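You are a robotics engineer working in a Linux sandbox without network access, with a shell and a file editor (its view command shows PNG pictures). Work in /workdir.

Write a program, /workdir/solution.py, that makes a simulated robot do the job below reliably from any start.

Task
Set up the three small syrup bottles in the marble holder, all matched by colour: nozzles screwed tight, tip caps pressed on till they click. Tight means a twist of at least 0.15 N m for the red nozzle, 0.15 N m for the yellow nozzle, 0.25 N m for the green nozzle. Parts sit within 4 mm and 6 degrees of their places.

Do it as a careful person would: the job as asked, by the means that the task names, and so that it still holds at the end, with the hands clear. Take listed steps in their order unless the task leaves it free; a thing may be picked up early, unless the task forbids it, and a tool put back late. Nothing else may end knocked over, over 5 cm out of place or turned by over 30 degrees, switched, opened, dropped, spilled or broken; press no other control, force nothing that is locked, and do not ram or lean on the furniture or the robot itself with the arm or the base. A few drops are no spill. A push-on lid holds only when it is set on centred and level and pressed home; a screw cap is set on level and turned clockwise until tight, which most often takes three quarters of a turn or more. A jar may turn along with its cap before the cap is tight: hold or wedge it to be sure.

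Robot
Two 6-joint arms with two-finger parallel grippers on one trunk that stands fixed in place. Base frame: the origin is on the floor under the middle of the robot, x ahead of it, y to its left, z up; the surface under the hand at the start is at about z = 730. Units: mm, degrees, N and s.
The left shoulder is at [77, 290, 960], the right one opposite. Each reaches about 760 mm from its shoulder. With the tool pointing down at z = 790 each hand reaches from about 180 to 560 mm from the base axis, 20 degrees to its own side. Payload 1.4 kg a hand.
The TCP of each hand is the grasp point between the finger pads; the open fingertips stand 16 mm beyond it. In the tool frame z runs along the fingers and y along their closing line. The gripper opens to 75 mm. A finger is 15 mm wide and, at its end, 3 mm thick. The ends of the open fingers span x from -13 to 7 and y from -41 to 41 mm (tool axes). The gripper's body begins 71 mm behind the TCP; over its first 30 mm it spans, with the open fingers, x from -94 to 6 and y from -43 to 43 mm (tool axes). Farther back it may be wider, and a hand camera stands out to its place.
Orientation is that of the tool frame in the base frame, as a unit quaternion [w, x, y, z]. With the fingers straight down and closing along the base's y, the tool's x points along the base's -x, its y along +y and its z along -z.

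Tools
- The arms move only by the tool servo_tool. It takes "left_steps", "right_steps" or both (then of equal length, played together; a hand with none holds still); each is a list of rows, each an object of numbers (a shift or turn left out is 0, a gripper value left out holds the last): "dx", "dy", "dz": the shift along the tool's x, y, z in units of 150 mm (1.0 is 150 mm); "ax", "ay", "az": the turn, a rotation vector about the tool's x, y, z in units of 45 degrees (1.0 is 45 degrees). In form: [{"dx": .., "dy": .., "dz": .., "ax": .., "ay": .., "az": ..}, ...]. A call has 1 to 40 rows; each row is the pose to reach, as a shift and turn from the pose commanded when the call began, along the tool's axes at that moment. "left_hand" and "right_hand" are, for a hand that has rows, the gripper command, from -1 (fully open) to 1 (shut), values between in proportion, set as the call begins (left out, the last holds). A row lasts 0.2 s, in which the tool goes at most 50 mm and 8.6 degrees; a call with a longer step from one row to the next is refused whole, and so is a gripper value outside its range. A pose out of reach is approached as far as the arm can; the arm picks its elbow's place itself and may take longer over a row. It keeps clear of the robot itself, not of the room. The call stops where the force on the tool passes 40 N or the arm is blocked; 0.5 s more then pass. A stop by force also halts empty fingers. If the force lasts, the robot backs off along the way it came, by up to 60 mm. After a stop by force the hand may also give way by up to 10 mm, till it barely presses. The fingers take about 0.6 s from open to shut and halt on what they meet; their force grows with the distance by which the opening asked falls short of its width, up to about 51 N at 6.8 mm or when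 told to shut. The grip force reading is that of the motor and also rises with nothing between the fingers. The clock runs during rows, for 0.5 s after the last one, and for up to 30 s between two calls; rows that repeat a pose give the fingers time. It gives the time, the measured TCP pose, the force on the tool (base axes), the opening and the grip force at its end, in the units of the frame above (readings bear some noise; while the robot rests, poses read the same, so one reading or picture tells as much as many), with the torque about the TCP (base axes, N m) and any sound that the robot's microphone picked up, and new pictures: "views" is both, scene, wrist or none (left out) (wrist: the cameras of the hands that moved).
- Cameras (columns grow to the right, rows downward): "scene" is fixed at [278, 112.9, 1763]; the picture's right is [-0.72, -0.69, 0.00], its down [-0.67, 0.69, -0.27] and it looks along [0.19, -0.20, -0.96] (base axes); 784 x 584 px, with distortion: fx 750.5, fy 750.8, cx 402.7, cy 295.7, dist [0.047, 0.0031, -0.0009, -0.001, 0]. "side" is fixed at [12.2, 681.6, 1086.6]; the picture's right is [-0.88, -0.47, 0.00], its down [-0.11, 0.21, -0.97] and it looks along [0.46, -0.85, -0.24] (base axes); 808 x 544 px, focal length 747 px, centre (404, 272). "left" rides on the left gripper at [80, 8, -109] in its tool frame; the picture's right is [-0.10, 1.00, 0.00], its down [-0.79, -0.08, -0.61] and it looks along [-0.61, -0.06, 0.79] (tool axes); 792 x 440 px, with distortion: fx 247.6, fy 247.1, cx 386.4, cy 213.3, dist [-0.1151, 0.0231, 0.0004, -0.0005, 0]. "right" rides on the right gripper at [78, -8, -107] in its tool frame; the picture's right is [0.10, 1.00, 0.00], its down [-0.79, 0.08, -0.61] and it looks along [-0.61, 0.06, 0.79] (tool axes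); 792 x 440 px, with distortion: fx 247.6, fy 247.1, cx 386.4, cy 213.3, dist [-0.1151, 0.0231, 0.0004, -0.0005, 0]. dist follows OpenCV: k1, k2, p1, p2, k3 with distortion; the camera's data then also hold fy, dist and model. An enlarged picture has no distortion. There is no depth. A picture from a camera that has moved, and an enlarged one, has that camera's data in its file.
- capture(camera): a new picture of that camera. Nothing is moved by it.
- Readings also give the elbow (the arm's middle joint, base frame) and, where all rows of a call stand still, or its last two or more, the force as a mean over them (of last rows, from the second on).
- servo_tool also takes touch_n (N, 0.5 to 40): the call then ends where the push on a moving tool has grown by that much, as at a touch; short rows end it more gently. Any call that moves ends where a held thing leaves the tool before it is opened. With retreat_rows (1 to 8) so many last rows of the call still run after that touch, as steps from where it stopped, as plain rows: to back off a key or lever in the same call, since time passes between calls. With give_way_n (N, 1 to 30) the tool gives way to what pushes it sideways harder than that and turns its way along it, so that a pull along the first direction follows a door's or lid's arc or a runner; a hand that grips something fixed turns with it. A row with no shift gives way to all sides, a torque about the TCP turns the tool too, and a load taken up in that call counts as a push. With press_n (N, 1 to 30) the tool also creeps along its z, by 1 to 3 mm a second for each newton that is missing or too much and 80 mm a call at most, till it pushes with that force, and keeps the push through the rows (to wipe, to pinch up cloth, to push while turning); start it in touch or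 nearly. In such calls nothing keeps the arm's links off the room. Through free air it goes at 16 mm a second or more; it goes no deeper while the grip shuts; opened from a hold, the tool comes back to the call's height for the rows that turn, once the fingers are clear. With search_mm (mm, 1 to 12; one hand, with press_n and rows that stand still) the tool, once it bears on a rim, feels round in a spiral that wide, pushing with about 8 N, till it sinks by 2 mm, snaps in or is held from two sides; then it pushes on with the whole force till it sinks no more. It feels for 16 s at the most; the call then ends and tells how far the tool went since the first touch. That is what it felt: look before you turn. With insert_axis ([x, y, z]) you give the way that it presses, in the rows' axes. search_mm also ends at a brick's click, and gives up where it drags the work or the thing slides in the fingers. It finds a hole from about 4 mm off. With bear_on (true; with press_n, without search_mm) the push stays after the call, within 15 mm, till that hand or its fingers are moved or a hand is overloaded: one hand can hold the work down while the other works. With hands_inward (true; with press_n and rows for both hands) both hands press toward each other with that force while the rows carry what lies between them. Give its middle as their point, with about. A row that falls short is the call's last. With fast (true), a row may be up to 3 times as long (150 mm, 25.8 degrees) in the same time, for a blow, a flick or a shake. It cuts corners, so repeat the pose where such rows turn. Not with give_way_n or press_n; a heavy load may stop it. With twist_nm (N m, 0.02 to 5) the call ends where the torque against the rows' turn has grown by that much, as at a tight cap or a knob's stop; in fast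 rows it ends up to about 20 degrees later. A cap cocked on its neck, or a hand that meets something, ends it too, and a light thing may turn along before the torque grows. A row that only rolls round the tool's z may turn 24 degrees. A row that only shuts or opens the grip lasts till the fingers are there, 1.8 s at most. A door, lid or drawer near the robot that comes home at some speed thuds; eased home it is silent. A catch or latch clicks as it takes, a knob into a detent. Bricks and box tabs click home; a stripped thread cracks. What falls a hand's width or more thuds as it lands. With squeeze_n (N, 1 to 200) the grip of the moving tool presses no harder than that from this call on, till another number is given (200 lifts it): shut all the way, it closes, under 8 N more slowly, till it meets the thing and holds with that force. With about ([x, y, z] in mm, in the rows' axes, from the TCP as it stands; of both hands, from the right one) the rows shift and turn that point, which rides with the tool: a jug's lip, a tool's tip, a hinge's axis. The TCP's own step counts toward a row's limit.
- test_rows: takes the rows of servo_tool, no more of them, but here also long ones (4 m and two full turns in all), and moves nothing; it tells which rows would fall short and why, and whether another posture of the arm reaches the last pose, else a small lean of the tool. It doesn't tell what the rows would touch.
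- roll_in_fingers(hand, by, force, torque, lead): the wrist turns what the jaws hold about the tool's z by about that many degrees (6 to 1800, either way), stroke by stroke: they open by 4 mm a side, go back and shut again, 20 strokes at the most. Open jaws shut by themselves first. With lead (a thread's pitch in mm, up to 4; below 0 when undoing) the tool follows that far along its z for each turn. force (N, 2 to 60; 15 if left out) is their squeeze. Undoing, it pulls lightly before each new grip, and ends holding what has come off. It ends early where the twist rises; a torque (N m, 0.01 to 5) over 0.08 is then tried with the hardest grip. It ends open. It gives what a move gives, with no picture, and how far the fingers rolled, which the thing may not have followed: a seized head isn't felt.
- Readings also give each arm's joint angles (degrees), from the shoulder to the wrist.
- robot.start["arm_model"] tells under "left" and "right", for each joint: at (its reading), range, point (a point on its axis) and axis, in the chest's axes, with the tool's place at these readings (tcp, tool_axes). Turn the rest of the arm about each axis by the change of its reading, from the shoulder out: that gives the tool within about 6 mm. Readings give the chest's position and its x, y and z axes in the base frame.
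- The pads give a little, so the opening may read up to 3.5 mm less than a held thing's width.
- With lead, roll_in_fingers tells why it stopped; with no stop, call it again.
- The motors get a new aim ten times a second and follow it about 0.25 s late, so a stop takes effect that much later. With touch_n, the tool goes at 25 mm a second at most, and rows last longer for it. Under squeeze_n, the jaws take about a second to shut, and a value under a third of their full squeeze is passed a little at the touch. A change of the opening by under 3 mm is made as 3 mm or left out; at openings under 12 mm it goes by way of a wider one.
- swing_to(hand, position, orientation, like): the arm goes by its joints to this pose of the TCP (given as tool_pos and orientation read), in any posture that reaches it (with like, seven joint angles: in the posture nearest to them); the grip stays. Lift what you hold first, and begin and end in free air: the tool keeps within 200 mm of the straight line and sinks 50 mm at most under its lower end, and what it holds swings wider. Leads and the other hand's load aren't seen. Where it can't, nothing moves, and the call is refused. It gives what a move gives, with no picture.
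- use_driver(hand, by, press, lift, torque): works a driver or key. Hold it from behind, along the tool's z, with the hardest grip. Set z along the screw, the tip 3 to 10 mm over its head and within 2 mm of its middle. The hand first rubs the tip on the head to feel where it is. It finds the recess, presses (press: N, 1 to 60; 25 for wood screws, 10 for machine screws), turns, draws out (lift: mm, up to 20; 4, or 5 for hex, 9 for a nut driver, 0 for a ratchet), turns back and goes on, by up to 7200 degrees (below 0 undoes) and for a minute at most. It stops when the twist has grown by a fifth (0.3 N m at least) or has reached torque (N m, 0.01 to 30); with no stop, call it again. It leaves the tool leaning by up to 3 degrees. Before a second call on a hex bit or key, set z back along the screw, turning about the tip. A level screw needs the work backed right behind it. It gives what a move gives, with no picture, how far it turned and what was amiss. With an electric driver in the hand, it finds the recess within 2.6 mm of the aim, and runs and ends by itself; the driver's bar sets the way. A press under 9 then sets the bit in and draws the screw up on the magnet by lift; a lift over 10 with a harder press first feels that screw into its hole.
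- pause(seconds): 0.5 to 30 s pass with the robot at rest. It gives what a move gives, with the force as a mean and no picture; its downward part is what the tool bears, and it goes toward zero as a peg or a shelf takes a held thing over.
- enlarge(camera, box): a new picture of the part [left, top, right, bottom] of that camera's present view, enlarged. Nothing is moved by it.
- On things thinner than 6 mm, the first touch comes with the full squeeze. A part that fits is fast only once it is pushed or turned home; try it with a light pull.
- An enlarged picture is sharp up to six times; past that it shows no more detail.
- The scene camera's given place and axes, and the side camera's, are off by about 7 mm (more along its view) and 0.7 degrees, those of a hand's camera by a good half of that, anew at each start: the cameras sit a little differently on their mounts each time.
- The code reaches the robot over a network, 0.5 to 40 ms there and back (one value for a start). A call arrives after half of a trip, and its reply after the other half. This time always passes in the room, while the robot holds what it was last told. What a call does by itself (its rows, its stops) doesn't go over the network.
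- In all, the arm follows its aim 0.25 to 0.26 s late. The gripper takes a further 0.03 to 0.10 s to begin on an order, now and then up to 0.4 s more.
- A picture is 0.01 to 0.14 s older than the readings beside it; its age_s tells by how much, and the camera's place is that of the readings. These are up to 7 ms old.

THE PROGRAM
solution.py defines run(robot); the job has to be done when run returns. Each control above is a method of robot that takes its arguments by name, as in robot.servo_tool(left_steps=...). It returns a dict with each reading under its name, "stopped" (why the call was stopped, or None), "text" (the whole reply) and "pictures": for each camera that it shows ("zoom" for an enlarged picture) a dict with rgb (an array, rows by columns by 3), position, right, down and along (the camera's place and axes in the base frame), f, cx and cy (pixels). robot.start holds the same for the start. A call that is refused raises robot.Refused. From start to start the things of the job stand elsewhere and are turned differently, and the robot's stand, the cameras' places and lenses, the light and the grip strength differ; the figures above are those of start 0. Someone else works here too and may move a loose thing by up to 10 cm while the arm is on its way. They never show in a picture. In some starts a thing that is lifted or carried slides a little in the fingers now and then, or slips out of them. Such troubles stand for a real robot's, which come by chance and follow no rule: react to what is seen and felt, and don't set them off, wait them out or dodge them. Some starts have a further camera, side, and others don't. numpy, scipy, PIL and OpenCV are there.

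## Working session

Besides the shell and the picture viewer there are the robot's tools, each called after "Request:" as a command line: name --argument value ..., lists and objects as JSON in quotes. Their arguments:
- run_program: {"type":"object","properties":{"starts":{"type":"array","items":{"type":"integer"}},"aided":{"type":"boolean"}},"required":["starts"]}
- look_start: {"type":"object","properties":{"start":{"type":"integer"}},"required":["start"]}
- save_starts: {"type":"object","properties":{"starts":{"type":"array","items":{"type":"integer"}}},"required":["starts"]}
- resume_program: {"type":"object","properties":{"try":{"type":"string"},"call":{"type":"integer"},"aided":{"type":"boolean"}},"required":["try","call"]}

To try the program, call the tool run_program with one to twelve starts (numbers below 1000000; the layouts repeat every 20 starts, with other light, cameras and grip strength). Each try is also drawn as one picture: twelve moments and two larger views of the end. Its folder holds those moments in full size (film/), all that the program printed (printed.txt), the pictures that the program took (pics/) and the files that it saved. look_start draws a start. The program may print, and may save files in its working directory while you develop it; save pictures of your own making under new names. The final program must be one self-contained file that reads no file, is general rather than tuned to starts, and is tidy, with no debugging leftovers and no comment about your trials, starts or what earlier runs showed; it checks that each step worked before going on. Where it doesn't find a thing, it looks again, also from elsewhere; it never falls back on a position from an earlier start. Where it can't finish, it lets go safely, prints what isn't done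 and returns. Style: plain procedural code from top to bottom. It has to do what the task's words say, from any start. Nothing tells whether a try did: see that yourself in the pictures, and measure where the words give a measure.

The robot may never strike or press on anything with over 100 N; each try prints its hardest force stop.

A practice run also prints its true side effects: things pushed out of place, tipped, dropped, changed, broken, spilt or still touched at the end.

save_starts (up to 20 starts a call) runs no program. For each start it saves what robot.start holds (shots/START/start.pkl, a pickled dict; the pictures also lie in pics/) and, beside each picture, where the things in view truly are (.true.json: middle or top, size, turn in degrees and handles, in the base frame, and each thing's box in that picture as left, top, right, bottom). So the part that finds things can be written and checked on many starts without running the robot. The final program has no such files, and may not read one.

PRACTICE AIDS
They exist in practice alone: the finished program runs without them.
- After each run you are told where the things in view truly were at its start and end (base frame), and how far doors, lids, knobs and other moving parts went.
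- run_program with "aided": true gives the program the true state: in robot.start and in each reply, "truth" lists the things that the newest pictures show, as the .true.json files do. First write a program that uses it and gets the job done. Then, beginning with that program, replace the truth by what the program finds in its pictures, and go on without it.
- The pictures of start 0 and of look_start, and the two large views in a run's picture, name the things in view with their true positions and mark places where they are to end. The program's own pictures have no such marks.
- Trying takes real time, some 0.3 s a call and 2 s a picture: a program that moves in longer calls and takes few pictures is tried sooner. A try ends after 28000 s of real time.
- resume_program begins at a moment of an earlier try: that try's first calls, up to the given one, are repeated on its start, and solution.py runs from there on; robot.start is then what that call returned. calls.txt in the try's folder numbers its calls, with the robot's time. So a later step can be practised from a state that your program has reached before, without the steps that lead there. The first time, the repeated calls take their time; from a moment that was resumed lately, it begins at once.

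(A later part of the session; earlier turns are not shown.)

```bash
cd /workdir; cat src/f_act.py
```

```text
# ---------------------------------------------------------------- looking again

def seek(looks, thing):
    """Seeks a resting part afresh in these pictures, at the height at which it was."""
    if thing.kind == "holder":
        found = detect_holder(looks)
    else:
        found = detect(looks, thing.kind, thing.colour, height_of(thing) * (len(stack_of(thing)) > 1))
    if found is None or found.fit < 0.5:
        return False
    if thing.kind == "holder":
        turned = (found.at[:3, 0] @ thing.at[:3, 0]) + label_evidence(looks, found) < 0
        found.at = found.at @ spin(UP * np.pi * turned)
    thing.at, thing.sd = found.at, found.sd
    return True


def look_around(hand):
    """Checks that the parts near a hand are where they were, and follows those that have been moved."""
    look = take_look(hand)
    for thing in resting_things():
        if thing.bearer is None and length((thing.at - look.eye)[:3, 3]) < 380:
            twin = new_thing(thing.kind, thing.colour, thing.at, sd=thing.sd)
            adjust([look], [twin], (7, 3, 1.5))
            if twin.shown > 25 and twin.fit < 0.3:
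                seek([look], thing)
            elif twin.fit > 0.6 and length((twin.at - thing.at)[:3, 3]) > 5:
                thing.at = twin.at


def look_closely(hand, things):
    """Fits these parts to an enlarged picture, and gives the picture; they have to be about where expected."""
    shapes = [SYRUP[24:] - UP * drop for drop in (0, 32)]
    points = [apply(place_of(thing), np.vstack(shapes if thing.kind == "bottle" else SOLIDS[thing.kind]))
              for thing in things]
    look = zoom_on(hand, np.vstack([np.vstack(points) + step for step in 5 * np.vstack([np.eye(3), -np.eye(3)])]))
    starts, free, results = [thing.at for thing in things], [thing for thing in things if not thing.bearer], []
    for reaches in ((4, 2, 1.2, 1.2), (10, 5, 2.5, 1.2, 1.2)) if look else ():
        adjust([look], things, reaches)
        fit = min(thing.fit * (1.5 if thing.kind == "holder" else 1) for thing in free)
        results.append((fit, [thing.at for thing in things]))
        for thing, start in zip(things, starts):
            thing.at = start
        if fit > 0.75 and all(thing.kind != "holder" for thing in things):
            break
    fit, places = max(results, key=lambda result: result[0], default=(0, starts))
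    if fit < 0.4:
        raise Trouble(f"the {name_of(min(free, key=lambda thing: thing.fit))} isn't seen where it should be")
    for thing, place in zip(things, places):
        thing.at = place
    return look


# ---------------------------------------------------------------- taking and putting

SQUEEZE = {"bottle": 35, "nozzle": 40, "cap": 35}


def height_of(thing):
    return place_of(thing)[2, 3] - TABLE


def make_way_for(hand):
    mate = other_hand(hand)
    if abs(joints(mate) - PARK).max() > 15 * DEG:
        park(mate)


def shut_on(hand, thing, squeeze=None):
    """Shuts the fingers on a part between them, and checks that they have it."""
    at = inverse(tool(hand)) @ thing.at
    by_ends = abs(at[1, 2]) > 0.7
    gap = set_gap(hand, 0, squeeze or SQUEEZE[thing.kind])
    if not -4.5 < gap - (20 if by_ends else WIDTH[thing.kind]) < 2.5:
        raise Trouble(f"the {hand} hand shut to {gap} mm on the {name_of(thing)}")
    axis = at[:3, 2] * (EY if by_ends else 1 - EY)
    thing.origin, thing.at = thing.at, pose(turn_onto(at[:3, 2], axis) @ at[:3, :3], at[:3, 3] * (1 - EY))
    thing.hand, thing.sd, thing.gap = hand, HELD_SD, gap


def is_held(thing):
    return abs(gap_of(thing.hand) - thing.gap) < 3


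def check_held(thing):
    if not is_held(thing):
        raise Trouble(f"the {name_of(thing)} has slipped out of the {thing.hand} hand")


def let_go(thing, gap=None):
    """Opens the fingers on a part that is borne by something else."""
    hand, T = thing.hand, place_of(thing)
    relax(hand)
    set_gap(hand, gap or OPENING[thing.kind])
    axis = T[:3, 2] * (1 - UP if is_lying(T) else UP)
    thing.at, thing.hand = pose(turn_onto(T[:3, 2], axis) @ T[:3, :3], T[:3, 3]), None
    thing.sd = LYING_SD if is_lying(T) else STANDING_SD if T[2, 3] < TABLE + 50 else MOUNTED_SD


def withdraw(hand):
    """Draws the open fingers back from a part, as far as the arm can."""
    T = tool(hand)
    way = [T @ shift(0, 0, -back) for back in np.arange(10, STAND_OFF + 1, 10)]
    way = list(takewhile(lambda step: leeway(hand, joints_for(hand, step)) > 1, way))
    if way:
        move(hand, way[-1])


def take(thing, point, upright=True, hands=HANDS, tilts=TILTS):
    """Picks a part up with a grip that can bring it to a point; gives False if there is none."""
    for _ in range(5):
        grip = best_grip(thing, point, upright, hands, tilts)
        if grip is None:
            return False
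        hand, planned, world.last_grip = grip.hand, thing.at.copy(), grip.pose
        make_way_for(hand)
        set_gap(hand, OPENING[thing.kind])
        travel(hand, backed_off(grip.pose))
        look_around(hand)
        if length((thing.at - planned)[:3, 3]) > 12 or thing.at[:3, 2] @ planned[:3, 2] < 0.9:
            continue
        look = look_closely(hand, [thing])
        turned = (thing.at @ inverse(planned))[:3, :3] if is_lying(planned) else np.eye(3)
        if thing.kind == "cap" and hole_evidence([look], thing) < 0:
            thing.at = thing.at @ spin(EY * np.pi)
            if upright:
                continue
        T = pinch(thing.kind, thing.at, heading_of(pose(turned) @ grip.pose), grip.tilt)
        if pose_cost(hand, T, OPENING[thing.kind], stack_of(thing)) == np.inf:
            continue
        move(hand, T @ shift(0, 0, -14))
        if settle(hand, T, 1.2, 3) > 4.5:
            raise Trouble(f"the {hand} hand doesn't get round the {name_of(thing)}")
        shut_on(hand, thing)
        move(hand, shift(0, 0, 10) @ tool(hand))
        check_held(thing)
        return True
    raise Trouble(f"the {name_of(thing)} keeps changing its place")


def place_for(thing, point, up=UP):
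    """The best pose in which the hand that holds a part has it at a point."""
    cost, T = best_place(thing.hand, tool(thing.hand), thing, thing.at, point, up)
    if cost == np.inf:
        raise Trouble(f"the {thing.hand} hand can't bring the {name_of(thing)} to its place")
    return T


def bring(thing, point, rise, up=UP):
    """Carries a held part till it is some way above a point, coming from the best side."""
    travel(thing.hand, shift(0, 0, rise) @ place_for(thing, point, up))
    check_held(thing)


def put_down(thing, spot):
    """Sets a held part on a spot of the table, the same side up as it was taken."""
    hand, up, point = thing.hand, thing.origin[2, :3], np.r_[spot[:2], thing.origin[2, 3]]
    if length(place_of(thing)[:3, 3] - point) > 20:
        bring(thing, point, 10, up)
    T = placing(tool(hand), thing.at, point + 5 * UP, up)
    settle(hand, T, 1.5, 2)
    move(hand, shift(0, 0, -8) @ T, 4)
    let_go(thing)
    thing.at[2, 3] = point[2]
    withdraw(hand)


def move_over(thing, spot):
    if not take(thing, np.r_[spot[:2], thing.at[2, 3]], upright=False):
        raise Trouble(f"the {name_of(thing)} is out of reach")
    put_down(thing, spot)


def handier_spot(thing, point, hands, tilts):
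    """A spot to which a part can be moved, and from which it can go on upright to a point."""
    options = [(cost + min(abs(length((spot - foot(hand))[:2]) - 370) for hand in hands) / 8
                + length(spot - thing.at[:3, 3]) / 12, spot) for cost, spot in free_spots([thing])]
    best_cost, best, tried = np.inf, None, []
    for cost, spot in sorted(options, key=lambda option: option[0]):
        if len(tried) < 8 and cost + 40 < best_cost and all(length(spot - other) > 45 for other in tried):
            tried.append(spot)
            first = best_grip(thing, np.r_[spot[:2], thing.at[2, 3]], upright=False)
            with supposing(thing, first.result if first else thing.at):
                second = first and best_grip(thing, point, True, hands, tilts)
            if second and cost + first.cost + second.cost < best_cost:
                best_cost, best = cost + first.cost + second.cost, spot
    if best is None:
        raise Trouble(f"the {name_of(thing)} can't be taken the right way round")
    return best


def fetch(thing, point, hands=HANDS, tilts=TILTS):
    """Picks a part up so that it can stand at a point; if need be, it is first moved to a handier spot."""
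    for _ in range(3):
        if take(thing, point, True, hands, tilts):
            return thing.hand
        move_over(thing, handier_spot(thing, point, hands, tilts))
    raise Trouble(f"the {name_of(thing)} can't be taken the right way round")


def line_up(thing, mouth, point, tolerance=0.7):
    """Eases a held part down till its mouth, a point on its axis, is at a point.

    The joints stick when they stand, so the part is steered while it sinks.
    """
    hand, at = thing.hand, thing.at @ shift(0, 0, mouth)
    move(hand, placing(tool(hand), at, point + 12 * UP))
    for step in range(14):
        T, wanted = tool(hand), placing(tool(hand), at, point)
        x, y, z = point - (T @ at)[:3, 3]
        if z > -0.5 or lag_of(hand) > 10:
            break
        down = 3 if np.hypot(x, y) < tolerance else min(3, -z / 3) if z < -3.5 or step > 10 else 0
        if length(step_between(T, wanted)[3:]) > 1.2 * DEG and z < -5:
            bear(hand, [shift(0, 0, -z - down) @ wanted])
        else:
            bear(hand, [shift(0.7 * x, 0.7 * y, -down) @ T])
```

```bash
cd /workdir; cat src/g_job.py src/h_run.py src/z_dev.py; cat dev/full.py dev/x.py dev/build.sh
```

```text
# ---------------------------------------------------------------- the nozzle

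TIGHTENING_TORQUE = 0.46


def stand_for_work(thing, loose_parts):
    """Sees to it that a bottle, or a nozzle with it, stands where both hands can work on it."""
    spot = best_work_spot(thing, loose_parts)
    if spot is None:
        raise Trouble(f"there is no room to work on the {thing.colour} bottle")
    if length((spot - thing.at[:3, 3])[:2]) > 5:
        move_over(thing, spot)


def screw_path(nozzle, angle, push, step=8 * DEG):
    """Tool poses that turn a held nozzle clockwise and push it down by some mm."""
    point = place_of(nozzle)[:3, 3]
    T = placing(tool(nozzle.hand), nozzle.at, point)
    return [shift(0, 0, -push - PITCH * a / (2 * np.pi)) @ swung(T, point, -a) for a in between(0, angle, step)]


def aims_off(hand, distance):
    """Where to aim, try after try: twice at the very spot, then this far to each side of it."""
    across = tool(hand)[:3, 1] * (1 - UP)
    return [distance * way for way in (0 * UP, 0 * UP, np.cross(UP, across), np.cross(across, UP), across, -across)]


def turn_left_to(hand, heading):
    """How far a hand can still turn clockwise before it has this heading."""
    T = tool(hand)
    return -swing_angle(hand, T, swung(T, T[:3, 3], heading - heading_of(T)))


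def set_nozzle_on(nozzle, bottle, cap):
    """Takes a nozzle to its bottle, and turns it on the rim till it drops onto the thread."""
    stand_for_work(bottle, [nozzle, cap])
    spot = bottle.at[:3, 3].copy()
    arcs = {hand: screwing_arc(hand, spot, [nozzle, bottle]) for hand in HANDS}
    hands = [hand for hand in HANDS if len(arcs[hand]) >= min(10, max(map(len, arcs.values())))]
    hand = fetch(nozzle, spot + UP * NOZZLE_SEAT, hands, [0])
    above = bottle.at[:3, 3] + UP * (NECK_TOP + 14)
    if length((above - spot)[:2]) > 15 or not arcs[hand]:
        raise Trouble(f"the {name_of(bottle)} has been moved")
    T = placing(tool(hand), nozzle.at, above)
    travel(hand, swung(T, above, arcs[hand][0] - heading_of(T)))
    for offset in aims_off(hand, 1.8):
        check_held(nozzle)
        look_around(hand)
        if length(bottle.at[:2, 3] - above[:2]) > 25:
            raise Trouble(f"the {name_of(bottle)} has been moved")
        look_closely(hand, [nozzle, bottle])
        line_up(nozzle, 0, bottle.at[:3, 3] + UP * (NECK_TOP + 2) + offset)
        note('lined', hand, nozzle)
        start = tool(hand)
        bear(hand, [shift(0, 0, -8) @ start])
        bear(hand, screw_path(nozzle, 30 * DEG, 5))
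        note('turned', hand, nozzle)
        check_held(nozzle)
        if height_of(nozzle) < NECK_TOP - 4.5:
            bottle.bearer, bottle.at, bottle.sd = nozzle, shift(0, 0, -NOZZLE_SEAT - 3), FIXED_SD
            nozzle.origin = place_of(nozzle)
            relax(hand)
            follow(hand, screw_path(nozzle, max(turn_left_to(hand, arcs[hand][-1]), 10 * DEG), 15))
            note('ran', hand, nozzle)
            let_go(nozzle, 56)
            return withdraw(hand)
        relax(hand)
        move(hand, shift(0, 0, 10) @ tool(hand))
        move(hand, shift(0, 0, 12) @ start)
    raise Trouble(f"the {name_of(nozzle)} doesn't go onto its bottle")


def steady(nozzle, cap):
    """One hand takes hold of a nozzle's bottle from the side; gives the plan of that hold."""
    for _ in range(3):
        spot = np.r_[nozzle.at[:2, 3], TABLE]
        hold = best_hold(spot, stack_of(nozzle))
        if hold is None:
            stand_for_work(nozzle, [cap])
            continue
        make_way_for(hold.hand)
        set_gap(hold.hand, OPENING["bottle"])
        travel(hold.hand, hold.pose @ shift(0, 0, -40))
        look_around(hold.hand)
        if length(nozzle.at[:2, 3] - spot[:2]) < 15:
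            look_closely(hold.hand, [nozzle])
            settle(hold.hand, shift(*nozzle.at[:2, 3] - spot[:2], 0) @ hold.pose, 1.2)
            if abs(set_gap(hold.hand, 0) - WIDTH["bottle"]) > 5:
                break
            follow(hold.hand, [shift(0, 0, -2.5) @ tool(hold.hand)])
            return hold
    raise Trouble(f"the {nozzle.colour} bottle can't be held")


def grip_again(hand, nozzle, heading):
    """Takes a new hold of a nozzle on its bottle, the open fingers being round it or just above."""
    start, goal = (pinch("nozzle", nozzle.at, h, 0) for h in (heading_of(tool(hand)), heading))
    follow(hand, [swung(start, nozzle.at[:3, 3], a) for a in between(0, swing_angle(hand, start, goal), 8 * DEG)])
    look_closely(hand, [nozzle])
    settle(hand, pinch("nozzle", nozzle.at, heading, 0), 2, 2)
    shut_on(hand, nozzle, 200)


def twist_on(hand):
    """The clockwise twist between the hands, as both of them feel it."""
    return (world.now[hand + "_ft_torque"][2] - world.now[other_hand(hand) + "_ft_torque"][2]) / 2


def tightening_stroke(nozzle, heading):
    """Turns briskly till the nozzle resists, then step by step; tells whether it has become tight."""
    hand, at_rest = nozzle.hand, twist_on(nozzle.hand)
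    stopped = follow(hand, screw_path(nozzle, turn_left_to(hand, heading), 2, 5 * DEG), twist_nm=0.15)
    note('stroke', hand, nozzle)
    left = turn_left_to(hand, heading)
    for T in screw_path(nozzle, left + 3 * DEG, 1, 2.5 * DEG) if stopped and left > 0 else ():
        send(hand, [links(hand, joints_for(hand, T))[0]] * 2)
        note('step %.2f' % (twist_on(hand) - at_rest), hand, nozzle)
        if twist_on(hand) - at_rest > TIGHTENING_TORQUE:
            return True
    return False


def tighten(nozzle, bottle, cap):
    """One hand holds the bottle while the other turns its nozzle till it is tight."""
    hold = steady(nozzle, cap)
    hand, tight = other_hand(hold.hand), False
    set_gap(hand, 54)
    travel(hand, shift(0, 0, 25) @ pinch("nozzle", nozzle.at, hold.arc[0], 0))
    look_closely(hand, [nozzle])
    for _ in range(22):
        grip_again(hand, nozzle, hold.arc[0])
        tight = tightening_stroke(nozzle, hold.arc[-1])
        let_go(nozzle, 54)
        if tight or gap_of(hold.hand) < WIDTH["bottle"] - 5:
            break
    if not tight or height_of(nozzle) > NOZZLE_SEAT + 7:
        raise Trouble(f"the {name_of(nozzle)} doesn't get tight")
    world.tight.add(nozzle.colour)
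    nozzle.at[2, 3], bottle.at = TABLE + NOZZLE_SEAT, shift(0, 0, -NOZZLE_SEAT)
    withdraw(hand)
    park(hand)
    relax(hold.hand)
    set_gap(hold.hand, OPENING["bottle"])
    withdraw(hold.hand)


# ---------------------------------------------------------------- the cap

CAP_TILTS = TILTS[TILTS > -12 * DEG]


def gauge_cap(cap):
    """Measures how a cap sits in the fingers, from which it may have been squeezed some way."""
    look = zoom_on(cap.hand, apply(place_of(cap), box(*[(-16, 16)] * 3)))
    twins = [new_thing("cap", cap.colour, shift(0.8 * off, 0, 0.6 * off) @ cap.at, cap.hand, HELD_SD)
             for off in (0, -3, 3, -6, 6)]
    for twin in twins:
        adjust([look], [twin], (3, 3, 3, 2, 1.5, 1.2))
    best = max(twins, key=lambda twin: twin.fit)
    if best.fit > 0.3:
        cap.at, cap.fit = best.at, best.fit


def sight_nozzle(cap, nozzle):
    """Holds a cap behind and beside its nozzle, where the shut fingers hide neither, and measures both."""
    hand = cap.hand
    for _ in range(3):
        seat = nozzle.at[:3, 3] + UP * CAP_SEAT
        T = place_for(cap, seat)
        across, back = T[:3, 1], np.cross(T[:3, 1], UP)
        options = [shift(*35 * back + side * across + 22 * UP) @ T for side in (-40, 40)]
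        T = min(options, key=lambda option: pose_cost(hand, option, WIDTH["cap"]))
        if length((T - tool(hand))[:3, 3]) < 70 and is_level_move(tool(hand), T):
            move(hand, T)
        else:
            travel(hand, T)
        check_held(cap)
        look_around(hand)
        if length(nozzle.at[:2, 3] - seat[:2]) < 12:
            gauge_cap(cap)
            return look_closely(hand, [nozzle])
    raise Trouble(f"the {nozzle.colour} bottle keeps changing its place")


def snap_home(cap, tip):
    """Pushes a cap ever harder onto a tip, keeping the soft wrist upright; tells whether it has snapped on."""
    hand, world.heard = cap.hand, ""
    T = placing(tool(hand), cap.at @ shift(0, 0, -10), tip)
    for _ in range(26):
        error, snapped = step_between(tool(hand), T), "snap" in world.heard or "click" in world.heard
        on_the_tip = lag_of(hand) > 12 and error[2] < 5.5
        if on_the_tip or length(error[:2]) > 6 or world.now[hand + "_wrist_force"][2] > 24:
            break
        error[2] = -6
        stopped = send(hand, [nudged(world.aim[hand], 0.7 * error)])
        note('press lag %.0f' % lag_of(hand), hand, cap)
        if snapped or stopped or "out of reach" in world.now["text"]:
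            break
    return "snap" in world.heard or "click" in world.heard


def hover_over(cap, nozzle):
    """Brings a cap over its nozzle's tip, and measures the nozzle from there if enough of it shows."""
    hand, sighted = cap.hand, nozzle.at
    move(hand, placing(tool(hand), cap.at, sighted[:3, 3] + UP * (NOZZLE_TIP + 24.5)))
    with suppress(Trouble):
        look_closely(hand, [nozzle])
    if length((nozzle.at - sighted)[:3, 3]) > 4:
        nozzle.at = sighted


def press_cap_on(nozzle, bottle, cap):
    """Sets a tip cap on its nozzle, and presses till it is heard to click."""
    hand = fetch(cap, nozzle.at[:3, 3] + UP * CAP_SEAT, tilts=CAP_TILTS)
    note('fetched', hand, cap)
    for attempt in range(6):
        sight_nozzle(cap, nozzle)
        note('sighted fit %.2f' % cap.fit, hand, cap)
        hover_over(cap, nozzle)
        tip = nozzle.at[:3, 3] + UP * NOZZLE_TIP + aims_off(hand, 2.2)[attempt]
        line_up(cap, -10, tip + 2.5 * UP)
        note('cap lined', hand, cap)
        if snap_home(cap, tip):
            let_go(cap, 30)
            cap.bearer, cap.at, cap.sd = nozzle, shift(0, 0, CAP_SEAT), FIXED_SD
            return withdraw(hand)
        relax(hand)
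        move(hand, shift(0, 0, tip[2] + 24 - place_of(cap)[2, 3]) @ tool(hand))
        check_held(cap)
    raise Trouble(f"the {name_of(cap)} doesn't click on")


# ---------------------------------------------------------------- the holder

def well_of(colour):
    return apply(world.things["holder", None].at, EX * WELLS[colour])


def confirm_seat(nozzle):
    """Tells whether a nozzle stands where the well of its colour puts it; from then on the holder bears it."""
    holder, seat = world.things["holder", None], shift(WELLS[nozzle.colour], 0, WELL_FLOOR + NOZZLE_SEAT)
    offset = (nozzle.at - holder.at @ seat)[:3, 3]
    if length(offset[:2]) < 12 and offset[2] < 10:
        nozzle.bearer, nozzle.at, nozzle.sd = holder, seat, FIXED_SD
    return nozzle.bearer is holder


def seat_bottle(nozzle, bottle, cap):
    """Carries a finished bottle by its nozzle into the well that bears its colour."""
    holder, seat = world.things["holder", None], UP * (WELL_FLOOR + NOZZLE_SEAT)
    if confirm_seat(nozzle):
        return
    hand = fetch(nozzle, well_of(nozzle.colour) + seat)
    for _ in range(4):
        well = well_of(nozzle.colour)
        bring(nozzle, well + seat, HOLDER_HEIGHT - WELL_FLOOR + 14)
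        look_around(hand)
        if length(well_of(nozzle.colour) - well) < 15:
            break
    for _ in range(4):
        look_closely(hand, [nozzle, bottle, holder])
        line_up(nozzle, -NOZZLE_SEAT, well_of(nozzle.colour) + UP * (HOLDER_HEIGHT + 2), 1.2)
        note('over well', hand, bottle)
        bear(hand, line(tool(hand), shift(0, 0, -16) @ tool(hand), 5))
        note('in well', hand, bottle)
        check_held(nozzle)
        if height_of(bottle) < HOLDER_RIM - 4:
            bear(hand, line(tool(hand), shift(0, 0, WELL_FLOOR - 7 - height_of(bottle)) @ tool(hand), 6))
            note('on floor', hand, bottle)
            let_go(nozzle, 56)
            nozzle.at[2, 3] = TABLE + seat[2]
            withdraw(hand)
            look_closely(hand, [nozzle])
            if confirm_seat(nozzle):
                return
            break
        relax(hand)
        move(hand, shift(0, 0, HOLDER_HEIGHT + 14 - height_of(bottle)) @ tool(hand))
    raise Trouble(f"the {name_of(bottle)} doesn't go into its well")


# ---------------------------------------------------------------- the whole job

MOST_SETBACKS = 6


def begin(robot):
    world.robot, world.now, world.heard, world.things = robot, dict(robot.start), "", {}
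    world.setbacks, world.bad_grips, world.last_grip, world.tight = 0, [], np.eye(4), set()
    world.aim = {hand: read_pose(hand) for hand in HANDS}
    world.calibration = {hand: np.zeros(len(CALIBRATION_SD)) for hand in HANDS}
    world.mount = {hand: inverse(read_pose(hand)) @ given_pose(robot.start["pictures"][hand]) for hand in HANDS}
    world.wood = {}
    world.lens = {hand: make_look(hand, robot.start["pictures"][hand]) for hand in HANDS}
    world.wood = {}


def survey():
    """Both hands look over the table; gives the pictures, and one of each hand's open fingers.

    After a setback they look from other angles, and from high enough to clear a finished bottle.
    """
    sights, finger_looks, random = [], [], np.random.default_rng(world.setbacks)
    for hand in HANDS:
        follow(hand, joint_line(hand, PARK))
    for hand in HANDS:
        set_gap(hand, 0)
        for k, q in enumerate(SURVEY):
            if world.setbacks:
                q = q + DEG * (random.uniform(-1, 1, 6) * (6, 0, 0, 3, 6, 12) + (0, -1, -7, 8, 0, 0))
            follow(hand, joint_line(hand, q))
            sights.append(take_look(hand))
            if k == 2:
                set_gap(hand, 75)
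                finger_looks.append(zoom_on(hand, apply(tool(hand), box((7, -25), (-50, 50), (16, -25)))))
                set_gap(hand, 0)
        follow(hand, joint_line(hand, PARK))
    return sights, finger_looks


def orient(sights, parts):
    """Turns these newly found parts, if need be, so that their labels or holes lie as the pictures show."""
    for part in parts:
        if part.kind == "holder" and label_evidence(sights, part) < 0:
            part.at = part.at @ spin(UP * np.pi)
        if part.kind == "cap" and is_lying(part.at) and hole_evidence(sights, part) < 0:
            part.at = part.at @ spin(EY * np.pi)


def find_everything():
    sights = []
    for _ in range(3):
        more, finger_looks = survey()
        sights = sights[-len(more):] + more
        make_sense_of(sights, finger_looks)
        if len(world.things) == len(PARTS):
            break
        world.setbacks += 1
    orient(sights, world.things.values())
    chart_table(sights)


def look_again():
    """Looks over the table once more, and finds what has been moved or is missing."""
    sights = survey()[0]
    known = [thing for thing in resting_things() if thing.bearer is None]
    adjust(sights, known, (4, 2, 1.5), sights)
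    for thing in known:
        if thing.fit < 0.6 and not seek(sights, thing) and thing.fit < 0.3 and len(stack_of(thing)) == 1:
            del world.things[thing.kind, thing.colour]
    for kind, colour in PARTS:
        if (kind, colour) not in world.things:
            thing = detect_holder(sights) if kind == "holder" else detect(sights, kind, colour)
            thing = thing or kind == "nozzle" and detect(sights, kind, colour, NECK_TOP - 3)
            if thing:
                world.things[kind, colour] = thing
                orient(sights, [thing])


def set_free(thing):
    """Puts a held part back where it was taken; of one that has slipped out, guesses the place."""
    hand = thing.hand
    if is_held(thing) and length((place_of(thing) - thing.origin)[:3, 3]) > 5:
        for spot in [thing.origin[:3, 3]] + [spot for _, spot in sorted(free_spots([]), key=lambda s: s[0])[:40:8]]:
            with suppress(Trouble):
                if thing.hand and is_held(thing):
                    put_down(thing, spot)
    if thing.hand:
        let_go(thing)
        thing.at = pose(thing.origin[:3, :3], np.r_[thing.at[:2, 3], thing.origin[2, 3]])
        withdraw(hand)


def back_out():
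    """Lets go of everything where that is safe, and takes both hands out of the way."""
    holding = {thing.hand: thing for thing in world.things.values() if thing.hand}
    for hand in sorted(HANDS, key=lambda hand: hand in holding):
        relax(hand)
        with suppress(Trouble):
            if hand in holding:
                set_free(holding[hand])
            elif tool(hand)[2, 3] < TABLE + 180:
                set_gap(hand, min(gap_of(hand) + 25, 75))
                withdraw(hand)
    for hand in sorted(HANDS, key=lambda hand: -tool(hand)[2, 3]):
        try:
            park(hand)
        except Trouble:
            follow(hand, line(tool(hand), shift(0, 0, max(TABLE + 220 - tool(hand)[2, 3], 0)) @ tool(hand)))
            follow(hand, joint_line(hand, PARK))


def parts_of(colour):
    missing = [key for key in PARTS if key not in world.things and key[1] in (None, colour)]
    if missing:
        raise Trouble("not found: " + ", ".join(" ".join(filter(None, key[::-1])) for key in missing))
    return [world.things[kind, colour] for kind in ("nozzle", "bottle", "cap")]


def steps_left(colour):
    """What remains to be done for one colour: each step with the words for it."""
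    nozzle, bottle, cap = (world.things.get((kind, colour)) for kind in ("nozzle", "bottle", "cap"))
    steps = [(bottle and bottle.bearer, set_nozzle_on, "nozzle is not on its bottle"),
             (colour in world.tight, tighten, "nozzle is not tight"),
             (cap and cap.bearer, press_cap_on, "tip cap is not clicked on"),
             (nozzle and nozzle.bearer, seat_bottle, "bottle is not in its well")]
    return [(step, f"the {colour} {words}") for done, step, words in steps if not done]


def run(robot):
    begin(robot)
    find_everything()
    setbacks = dict.fromkeys(COLOURS, 0)
    depth = {colour: well_of(colour)[0] if ("holder", None) in world.things else 0 for colour in COLOURS}
    for _ in range(60):
        open_colours = [colour for colour in COLOURS if steps_left(colour) and setbacks[colour] < MOST_SETBACKS]
        if not open_colours:
            break
        colour = min(open_colours, key=lambda colour: (setbacks[colour] // 2, -depth[colour]))
        try:
            steps_left(colour)[0][0](*parts_of(colour))
        except (Trouble, robot.Refused) as trouble:
            print(f"Setback: {trouble}")
            setbacks[colour] += 1
            world.setbacks += 1
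            world.bad_grips.append(world.last_grip)
            back_out()
            look_again()
    for hand in HANDS:
        with suppress(Trouble):
            park(hand)
    undone = [words for colour in COLOURS for _, words in steps_left(colour)]
    print("Not done: " + "; ".join(undone) if undone else "Done: all three bottles are set up in the holder.")


def note(*a):
    pass
import sys; sys.path.insert(0,'/workdir/dev')
from x import *
import core; wire(core)
from core import *
trace(core,['back_out','look_again','find_everything'])
def run(robot):
    guard(3600)
    count=[0]
    def keep(name):
        f=getattr(core,name)
        def g(*a):
            count[0]+=1; checkpoint(world,'c%d'%count[0]); return f(*a)
        setattr(core,name,g)
    for n in ('set_nozzle_on','tighten','press_cap_on','seat_bottle','back_out'): keep(n)
    core.run(robot)
    order('capture',camera='scene')
    print('END',truth(world,*PARTS))
import os; os.environ['OPENBLAS_NUM_THREADS']='1'
import sys, signal, pickle, time
sys.path.insert(0,'/workdir/dev')
import numpy as np
np.set_printoptions(precision=2,suppress=True,linewidth=170)
def guard(sec):
    sys.stdout=open('log.txt','w',buffering=1)
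    def boom(*a): raise TimeoutError('wall-clock guard')
    signal.signal(signal.SIGALRM,boom); signal.alarm(sec)
def instrument(core):
    w=core.world; plain=core.order; w.calls=0; w.verbose=False
    def order(control,**k):
        r=plain(control,**k); w.calls+=1
        if w.verbose or r.get('stopped'): print('   [%d]'%w.calls,control,{a:b for a,b in k.items() if 'steps' not in a},'stopped:',r.get('stopped'))
        return r
    core.order=order
def checkpoint(w,name):
    pickle.dump({k:v for k,v in vars(w).items() if k not in('robot','now')},open(name+'.pkl','wb')); print('checkpoint',name,'call',w.calls,flush=True)
def restore(w,robot,path):
    vars(w).update(pickle.load(open(path,'rb'))); w.robot=robot; w.now=dict(robot.start)
def tru(w,word):
    return ' '.join('%s %s yaw %s tilt %s|'%(t['name'][:12],t['centre'],t['yaw'],t['tilt']) for t in w.now.get('truth',[]) if any(x in t['name'] for x in word))
NAMES={'small tea syrup bottle':('bottle','yellow'),'small hibiscus syrup bottle':('bottle','red'),'small mint syrup bottle':('bottle','green'),'syrup holder':('holder',None)}
for c in ('red','yellow','green'): NAMES[c+' nozzle']=('nozzle',c); NAMES[c+' tip cap']=('cap',c)
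def truth(w,*keys):
    t={NAMES.get(x['name']):x for x in w.now.get('truth',[])}
    return ' '.join('%s%s %s y%d t%d'%((k[1] or '-')[0],k[0][0].upper(),[int(v) for v in t[k]['centre']],t[k]['yaw'],t[k]['tilt']) for k in keys if k in t)
def trace(core,names):
    w=core.world; w.depth=0
    def short(a):
        if hasattr(a,'kind'): return core.name_of(a)
        if isinstance(a,list) and a and hasattr(a[0],'kind'): return [core.name_of(t) for t in a]
        if isinstance(a,np.ndarray): return (a[:3,3] if a.shape==(4,4) else a).round(1) if a.size<17 else '..'
        if isinstance(a,list): return '[%d]'%len(a)
        return round(a,2) if isinstance(a,float) else a
    def wrap(n,f):
        def g(*a,**k):
            t0=time.process_time(); c0=w.calls; w.depth+=1; r='RAISED'
            try: r=f(*a,**k); return r
            finally:
                w.depth-=1; extra=''
                if n=='look_closely': extra=' '.join('%s fit %.2f/%d %s'%(core.name_of(t),t.fit,t.shown,core.place_of(t)[:3,3].round(1)) for t in a[1])+' | '+truth(w,*[(t.kind,t.colour) for t in a[1]]); r='ok' if r!='RAISED' else r
                if n=='best_grip' and r: r='%s cost %.0f head %.0f tilt %.0f'%(r.hand,r.cost,core.heading_of(r.pose)/core.DEG,r.tilt/core.DEG) if r!='RAISED' else r
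                if n in('best_hold','steady') and r and r!='RAISED': r='%s cost %.0f head %.0f arc %d z %.0f'%(r.hand,r.cost,core.heading_of(r.pose)/core.DEG,len(r.arc),r.pose[2,3]-730)
                if n=='line_up': extra='err %s'%(a[2]-(core.place_of(a[0])@core.shift(0,0,a[1]))[:3,3]).round(1)
                print('%s[%d-%d t%.0f cpu%.1f] %s'%(' '*w.depth,c0,w.calls,w.now['t'],time.process_time()-t0,n),*[short(x) for x in a[:3]],'->',short(r),extra,flush=True)
        return g
    for n in names: setattr(core,n,wrap(n,getattr(core,n)))
def wire(core):
    w=core.world; instrument(core)
    trace(core,['best_grip','take','travel','look_closely','seek','move_over','line_up','best_work_spot','hole_evidence','steady','set_nozzle_on','tighten','press_cap_on','seat_bottle'])
    def note(tag,h,t):
        F=np.array(w.now[h+'_wrist_force']); M=np.array(w.now[h+'_ft_torque']); T=core.place_of(t)
        keys={'cap':('nozzle','cap')}.get(t.kind,('bottle','nozzle'))
        print('  *[%d]'%w.calls,tag,'q7 %.0f'%(core.joints(h)[5]/core.DEG),core.name_of(t),T[:3,3].round(1),'tilt %.1f'%np.degrees(np.arccos(min(T[2,2],1))),'F',F,'Mz %.2f'%M[2],'gap',core.gap_of(h),truth(w,*[(k,t.colour) for k in keys]),flush=True)
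    core.note=note
    plain=core.order
    def order(control,**k):
        r=plain(control,**k)
        for l in r.get('text','').split('\n'):
            if any(x in l for x in('heard','sound','click','leant','out of reach','thud','crack')): print('   ![%d]'%w.calls,l[:170])
        return r
    core.order=order
#!/bin/sh
cat /workdir/src/[a-z]_*.py > /workdir/dev/core.py
```

```bash
cd /workdir; cat src/b_vis.py | head -330
```

```text
# ---------------------------------------------------------------- shapes

# Convex pieces of the round parts as (radius, height) profiles; a cap's hole is at its low end.
PROFILES = {
    "nozzle": [[(19.7, 0), (19.7, 14.2), (18.6, 15.3)], [(8.3, 15.3), (7.0, 25.6)],
               [(3.3, 25.6), (2.2, 38.6)]],
    "cap": [[(7.0, -10), (7.0, 9.4), (6.4, 10)]],
    "bottle": [[(23.5, 0), (23.5, 96), (16.0, 107)], [(16.0, 107), (16.0, 120)]],
}
# The same parts roughly, as cylinders (radius, bottom, top).
CYLINDERS = {"nozzle": [(19.7, 0, 15.3), (8.0, 15.3, 25.6), (3.3, 25.6, 38.6)], "cap": [(7, -10, 10)],
             "bottle": [(23.5, 0, 102), (16, 102, 120)]}
LABEL, CAP_RIMS = [(23.65, 34.8), (23.65, 65.0)], [(6.85, -9.7), (6.86, 9.43)]
HOLDER_HALF, HOLDER_HEIGHT, HOLDER_RIM = (115.0, 38.0), 36.0, 34.0
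NECK_TOP, NOZZLE_SEAT, NOZZLE_TIP, CAP_SEAT, WELL_FLOOR, PITCH = 120.0, 107.6, 38.6, 36.0, 8.0, 3.0
WELL_RADIUS, WELLS = 24.3, {"red": -74.0, "yellow": 0.0, "green": 74.0}
# Straight stretches of a finger's outline, as (x, distance out from the pad, z), and their outer side.
FINGER_LINES = [((7.5, 2.9, 10.4), (7.5, 6.3, -8.6), (0, 1, 0)), ((7.5, 9.55, -19.6), (7.5, 15.85, -34.6), (0, 1, 0)),
                ((3.5, 0, 13.85), (-2.5, 0, 13.85), (0, 0, 1)), ((-6.7, 0, 11.1), (-15, 0, 1.9), (-1, 0, 1))]
# Convex pieces of a finger, as (x, thickness, z).
FINGER_PIECES = [[(7, 2.5, 15.5), (-5, 2.5, 15.5), (7, 7, -12), (-27, 7, -12)],
                 [(7, 7, -12), (-27, 7, -12), (7, 23, -48), (-60, 20, -38), (7, 25, -70),
                  (-60, 25, -70)],
                 [(-60, 20, -38), (-94, 23, -52), (-94, 23, -62), (-60, 25, -70)]]
ANGLES = np.arange(48) * np.pi / 24


def circle(radius, z, angles):
    """Points of a level circle, their tangents and their outward directions."""
    c, s = np.cos(angles), np.sin(angles)
    out = np.array([c, s, 0 * c]).T
    return radius * out + z * UP, np.array([-s, c, 0 * c]).T, out


def segment(a, b, outward, spacing):
    a, b = np.array(a, float), np.array(b, float)
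    n = int(length(b - a) / spacing)
    return (a + (b - a) * (np.arange(n)[:, None] + 0.5) / max(n, 1),
            np.tile((b - a) / length(b - a), (n, 1)), np.tile(outward, (n, 1)))


def joined(parts):
    return [np.vstack(column) for column in zip(*parts)]


def revolved(profile):
    return np.vstack([circle(r, z, ANGLES[::2])[0] for r, z in profile])


def box(xs, ys, zs):
    return np.array(list(product(xs, ys, zs)), float)


SOLIDS = {kind: [revolved(profile) for profile in PROFILES[kind]] for kind in PROFILES}
SYRUP = revolved([(23.5, 0), (23.5, 65.0)])
SOLIDS["holder"] = [box(*[(-half, half) for half in HOLDER_HALF], (0, HOLDER_HEIGHT))]


@cache
def finger_solids(gap):
    pieces = [np.array([(x, s * (gap / 2 + k * w), z) for x, w, z in piece for k in (0, 1)])
              for s in (-1, 1) for piece in FINGER_PIECES]
    return pieces + [box((-94, 7), (-45, 45), (-57, -90))]


def flat(points):
    """Points in a camera's frame, projected onto its plane at unit distance."""
    return points[..., :2] / np.maximum(points[..., 2:], 1.0)


def within(corners, xy, margin=0.0):
    hull = cv2.convexHull(np.float32(corners))[:, 0].astype(float)
    edge = np.roll(hull, -1, 0) - hull
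    normal = np.c_[edge[:, 1], -edge[:, 0]] / (np.hypot(*edge.T)[:, None] + 1e-12)
    return (xy @ normal.T - (hull * normal).sum(1)).max(-1) < margin


def is_hidden(pieces, xy, margin):
    hidden = np.zeros(len(xy), bool)
    for piece in pieces if len(xy) else ():
        corners = flat(piece)
        if (corners.min(0) - margin < xy.max(0)).all() and (corners.max(0) + margin > xy.min(0)).all():
            hidden |= within(corners, xy, margin)
    return hidden


def silhouette(profile, eye, band=False):
    """The outline of a round piece seen from eye; of a band, that of its outer face."""
    distance, heading = np.hypot(eye[0], eye[1]), np.arctan2(eye[1], eye[0])
    corners = np.array([(0, profile[0][1])] + profile + [(0, profile[-1][1])], float)
    run = np.diff(corners, axis=0)
    normal = np.c_[run[:, 1], -run[:, 0]] / np.hypot(*run.T)[:, None]
    facing = (normal[:, :1] * (distance * np.cos(ANGLES) - corners[:-1, :1])
              + normal[:, 1:] * (eye[2] - corners[:-1, 1:]) > 0)
    parts = []
    for k in range(1, len(corners) - 1):
        keep = facing[1] if band else facing[k - 1] != facing[k]
        keep = keep & (np.arange(len(ANGLES)) % max(1, int(10 / corners[k, 0])) == 0)
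        points, tangents, out = circle(*corners[k], ANGLES[keep] + heading)
        mean = normal[k - 1] + normal[k]
        parts.append((points, tangents, UP * mean[1] + out * mean[0] * (not band)))
    for k in range(1, len(corners) - 2):
        cosine = (corners[k, 0] - normal[k, 1] * (eye[2] - corners[k, 1]) / normal[k, 0]) / distance
        for sign in (-1, 1) if abs(cosine) < 1 else ():
            out = turn(UP * (heading + sign * np.arccos(cosine))) @ EX
            ends = [r * out + z * UP for r, z in corners[k:k + 2]]
            parts.append(segment(*ends, normal[k, 0] * out + normal[k, 1] * UP, 2.0))
    return joined(parts)


def rims_between_fingers(cap, eye):
    """What a hand's camera sees of a cap in its fingers: the rim of the end that faces it, and the other's near arc."""
    points, tangents, out = joined([circle(*rim, np.arange(96) * np.pi / 48) for rim in CAP_RIMS])
    keep = (abs(points @ cap.at[1, :3]) < 5.2) & ((points[:, 2] * (eye[2] - points[:, 2]) > 0) | (out @ eye > 0))
    return points[keep], tangents[keep], out[keep]


def contour(thing, seen_as):
    """Points, tangents and outward directions of the edges that a thing shows to a camera."""
    eye = inverse(seen_as)[:3, 3]
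    if thing.kind == "fingers":
        half = EY * thing.look.gap / 2
        return joined([segment((a + half) * m, (b + half) * m, out * m, 1.0) for a, b, out in FINGER_LINES
                       for m in np.array([[1, 1, 1], [1, -1, 1]])])
    if thing.kind == "holder":
        x, y = HOLDER_HALF
        parts = [segment((8 - x, s * y, HOLDER_RIM), (x - 8, s * y, HOLDER_RIM), s * EY, 8) for s in (-1, 1)]
        parts += [segment((s * x, 8 - y, HOLDER_RIM), (s * x, y - 8, HOLDER_RIM), s * EX, 6) for s in (-1, 1)]
        points, tangents, out = circle(WELL_RADIUS, HOLDER_RIM, ANGLES[::2])
        return joined(parts + [(points + EX * at, tangents, -out) for at in WELLS.values()])
    if thing.kind == "bottle":
        return silhouette(LABEL, eye, band=True)
    if thing.kind == "cap" and thing.hand:
        return rims_between_fingers(thing, eye)
    parts = []
    for k, profile in enumerate(PROFILES[thing.kind]):
        part = silhouette(profile, eye)
        others = [apply(seen_as, solid) for j, solid in enumerate(SOLIDS[thing.kind]) if j != k]
        keep = ~is_hidden(others, flat(apply(seen_as, part[0])), 0.8 / length(eye))
        parts.append([column[keep] for column in part])
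    return joined(parts)


# ---------------------------------------------------------------- pictures

HUES = {"red": (1, 0), "green": (-1, 0), "yellow": (0, -1)}
EDGE_INSET = 0.2
# How far a part may be from where it is thought to be, along and about the axes of its pose's frame.
STANDING_SD = np.array([40, 40, 0.3, 0.002, 0.002, 1e-4])
LYING_SD = np.array([40, 40, 0.3, 0.002, 0.002, 1.0])
HELD_SD = np.array([3.0, 0.6, 3.0, 0.005, 0.1, 0.005])
MOUNTED_SD = np.array([40, 40, 1.0, 0.002, 0.002, 1e-4])
FIXED_SD = np.full(6, 1e-4)
HAND_SD = np.r_[np.full(3, 0.7), np.full(3, 0.12 * DEG)]


def given_pose(picture):
    u, _, v = np.linalg.svd(np.array([picture["right"], picture["down"], picture["along"]]).T)
    return pose(u @ v, picture["position"])


def make_look(hand, picture):
    """A picture of a hand's camera, in colours relative to the table's wood, and where it was taken."""
    look = Record(hand=hand, gap=gap_of(hand), slack=np.zeros(6), q=joints(hand),
                  f=np.array([picture["f"], picture.get("fy", picture["f"])]),
                  centre=np.array([picture["cx"], picture["cy"]]) - 0.5,
                  distortion=picture.get("dist", np.zeros(5)),
                  rgb=cv2.GaussianBlur(picture["rgb"].astype(np.float32), (0, 0), 0.7))
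    place_camera(look)
    if hand not in world.wood:
        pixels, inside = locate(look, box(np.arange(330, 600, 6), np.arange(-220, 220, 6), [TABLE]))
        world.wood[hand] = np.median(sample(look.rgb, pixels[inside]), 0)
    look.rgb /= world.wood[hand]
    return look


def place_camera(look):
    look.tool = nudged(true_tool(look.hand, look.q), look.slack)
    look.eye = look.tool @ true_mount(look.hand)
    look.view = inverse(look.eye)
    return look.eye


def to_pixels(look, xy):
    k1, k2, p1, p2, k3 = look.distortion
    x, y = xy[..., 0], xy[..., 1]
    r2 = x * x + y * y
    gain = 1 + r2 * (k1 + r2 * (k2 + r2 * k3))
    return look.centre + look.f * np.stack([x * gain + 2 * p1 * x * y + p2 * (r2 + 2 * x * x),
                                            y * gain + p1 * (r2 + 2 * y * y) + 2 * p2 * x * y], -1)


def in_frame(look, pixels):
    return ((pixels > 0) & (pixels < np.array(look.rgb.shape[1::-1]) - 1)).all(-1)


def locate(look, points):
    """The pixels of points in the base frame, and which of them lie in the picture."""
    seen = apply(look.view, points)
    pixels = to_pixels(look, flat(seen))
    return pixels, in_frame(look, pixels) & (seen[..., 2] > 20)


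def rays_through(look, pixels):
    xy = (pixels - look.centre) / look.f
    for _ in range(10):
        xy = xy + (pixels - to_pixels(look, xy)) / look.f
    return np.c_[xy, np.ones(len(xy))]


def ground_points(eye, rays, height):
    """Where a camera's rays come down to a height above the table."""
    rays = rays @ eye[:3, :3].T
    return eye[:2, 3] + rays[:, :2] * (TABLE + height - eye[2, 3]) / np.minimum(rays[:, 2:], -1e-3)


def sample(image, pixels):
    grid = np.clip(pixels, -1e4, 1e4).astype(np.float32)
    if grid.size == 0:
        return np.zeros(grid.shape[:-1] + image.shape[2:], np.float32)
    if grid.ndim == 2:
        return sample(image, grid[None])[0]
    return cv2.remap(image, grid, None, cv2.INTER_LINEAR, borderMode=cv2.BORDER_REPLICATE)


def chroma(rgb):
    """How much redder and how much bluer than the table's wood, whatever the brightness."""
    logs = np.log(rgb + 0.07)
    return np.stack([logs[..., 0] - logs[..., 1], logs[..., 2] - logs[..., 1]], -1)


def is_coloured(rgb, colour):
    red, blue = np.moveaxis(chroma(rgb), -1, 0)
    if colour == "red":
        return (red > 0.25) & (blue > -0.3)
    if colour == "green":
        return (red < -0.36) & (blue < -0.35 * red)
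    return (blue < -0.24) & (abs(red) < 0.12 - 0.3 * blue)


def is_wood(rgb):
    red, blue = np.moveaxis(chroma(rgb), -1, 0)
    return (abs(red) < 0.13) & (abs(blue + 0.6 * red) < 0.13) & (rgb[..., 1] > 0.4)


def likeness(rgb, thing):
    """A measure that falls where a line across a thing's edge leaves the thing."""
    if thing.kind == "fingers":
        return -0.5 * np.log(rgb[..., :2].mean(-1) + 0.07)
    if thing.kind == "holder":
        return np.log(rgb[..., 2] + 0.07)
    strength = np.tanh(chroma(rgb) @ HUES[thing.colour] / 1.2)
    return strength - (thing.kind == "bottle") * 0.3 * np.log(rgb.mean(-1) + 0.07) * (strength > 0.15)


def is_lying(at):
    return abs(at[2, 2]) < 0.95


def new_thing(kind, colour, at, hand=None, sd=None):
    """A part; its pose is in the base frame, or relative to the hand or to the part that bears it."""
    if sd is None:
        sd = LYING_SD if kind == "holder" or is_lying(at) else STANDING_SD if at[2, 3] < TABLE + 50 else MOUNTED_SD
    return Record(kind=kind, colour=colour, at=at, hand=hand, bearer=None, sd=sd, fit=0.0, shown=0)


def name_of(thing):
    return thing.kind if thing.colour is None else f"{thing.colour} {thing.kind}"


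def root_of(thing):
    return thing if thing.bearer is None else root_of(thing.bearer)


def stack_of(thing):
    """A part and all the parts that are fixed to it."""
    return [thing] + [other for other in world.things.values() if other.bearer is thing]


def place_of(thing, looks=()):
    """A thing's pose in the base frame."""
    if thing.bearer is not None:
        return place_of(thing.bearer, looks) @ thing.at
    if thing.hand is None:
        return thing.at
    own = [look.tool for look in looks if look.hand == thing.hand]
    return (own[0] if own else tool(thing.hand)) @ thing.at


def distance_to(thing, points):
    """How far points in the base frame lie outside a thing."""
    local = apply(inverse(place_of(thing)), points)
    if thing.kind == "holder":
        excess = [abs(local - UP * HOLDER_HEIGHT / 2) - (*HOLDER_HALF, HOLDER_HEIGHT / 2)]
    else:
        radius = np.hypot(local[..., 0], local[..., 1])
        excess = [np.stack([radius - r, abs(local[..., 2] - (low + high) / 2) - (high - low) / 2], -1)
                  for r, low, high in CYLINDERS[thing.kind]]
    return np.min([np.linalg.norm(np.maximum(e, 0), axis=-1) + np.minimum(e.max(-1), 0) for e in excess], 0)


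def blockers(look, thing, looks=()):
    """The corners, in a camera's frame, of the pieces that may hide a thing from it."""
    if thing.kind == "fingers" or thing.kind == "cap" and thing.hand:
        return []
    T = place_of(thing, looks)
    bodies = [(look.tool, finger_solids(round(look.gap)))]
    mate = other_hand(look.hand)
    if length((tool(mate) - T)[:3, 3]) < 150:
        bodies.append((tool(mate), finger_solids(round(gap_of(mate)))))
    for other in world.things.values():
        at = place_of(other, looks)
        nearer = length((at - look.eye)[:3, 3]) < length((T - look.eye)[:3, 3])
        if other.bearer is not None and name_of(other.bearer) == name_of(thing):
            at, nearer = T @ other.at, other.kind == "cap"
        if name_of(other) != name_of(thing) and (nearer or thing.kind == "holder"):
            bodies.append((at, SOLIDS[other.kind]))
    pieces = [apply(look.view @ at, solid) for at, solids in bodies for solid in solids]
    return [piece for piece in pieces if piece[:, 2].min() > 5]


def find_edges(look, thing, seen_as, reach, pieces):
    """Looks for a thing's edges up to reach (mm) to either side of where they are expected."""
    points, tangents, outward = contour(thing, seen_as)
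    R, f = seen_as[:3, :3], look.f[0]
    seen = apply(seen_as, points)
    xy = flat(seen)
    along = flat(seen + 0.01 * tangents @ R.T) - xy
    normal = np.c_[along[:, 1], -along[:, 0]] / (np.hypot(*along.T)[:, None] + 1e-15)
    normal *= np.sign(((flat(seen + 0.01 * outward @ R.T) - xy) * normal).sum(1))[:, None]
```

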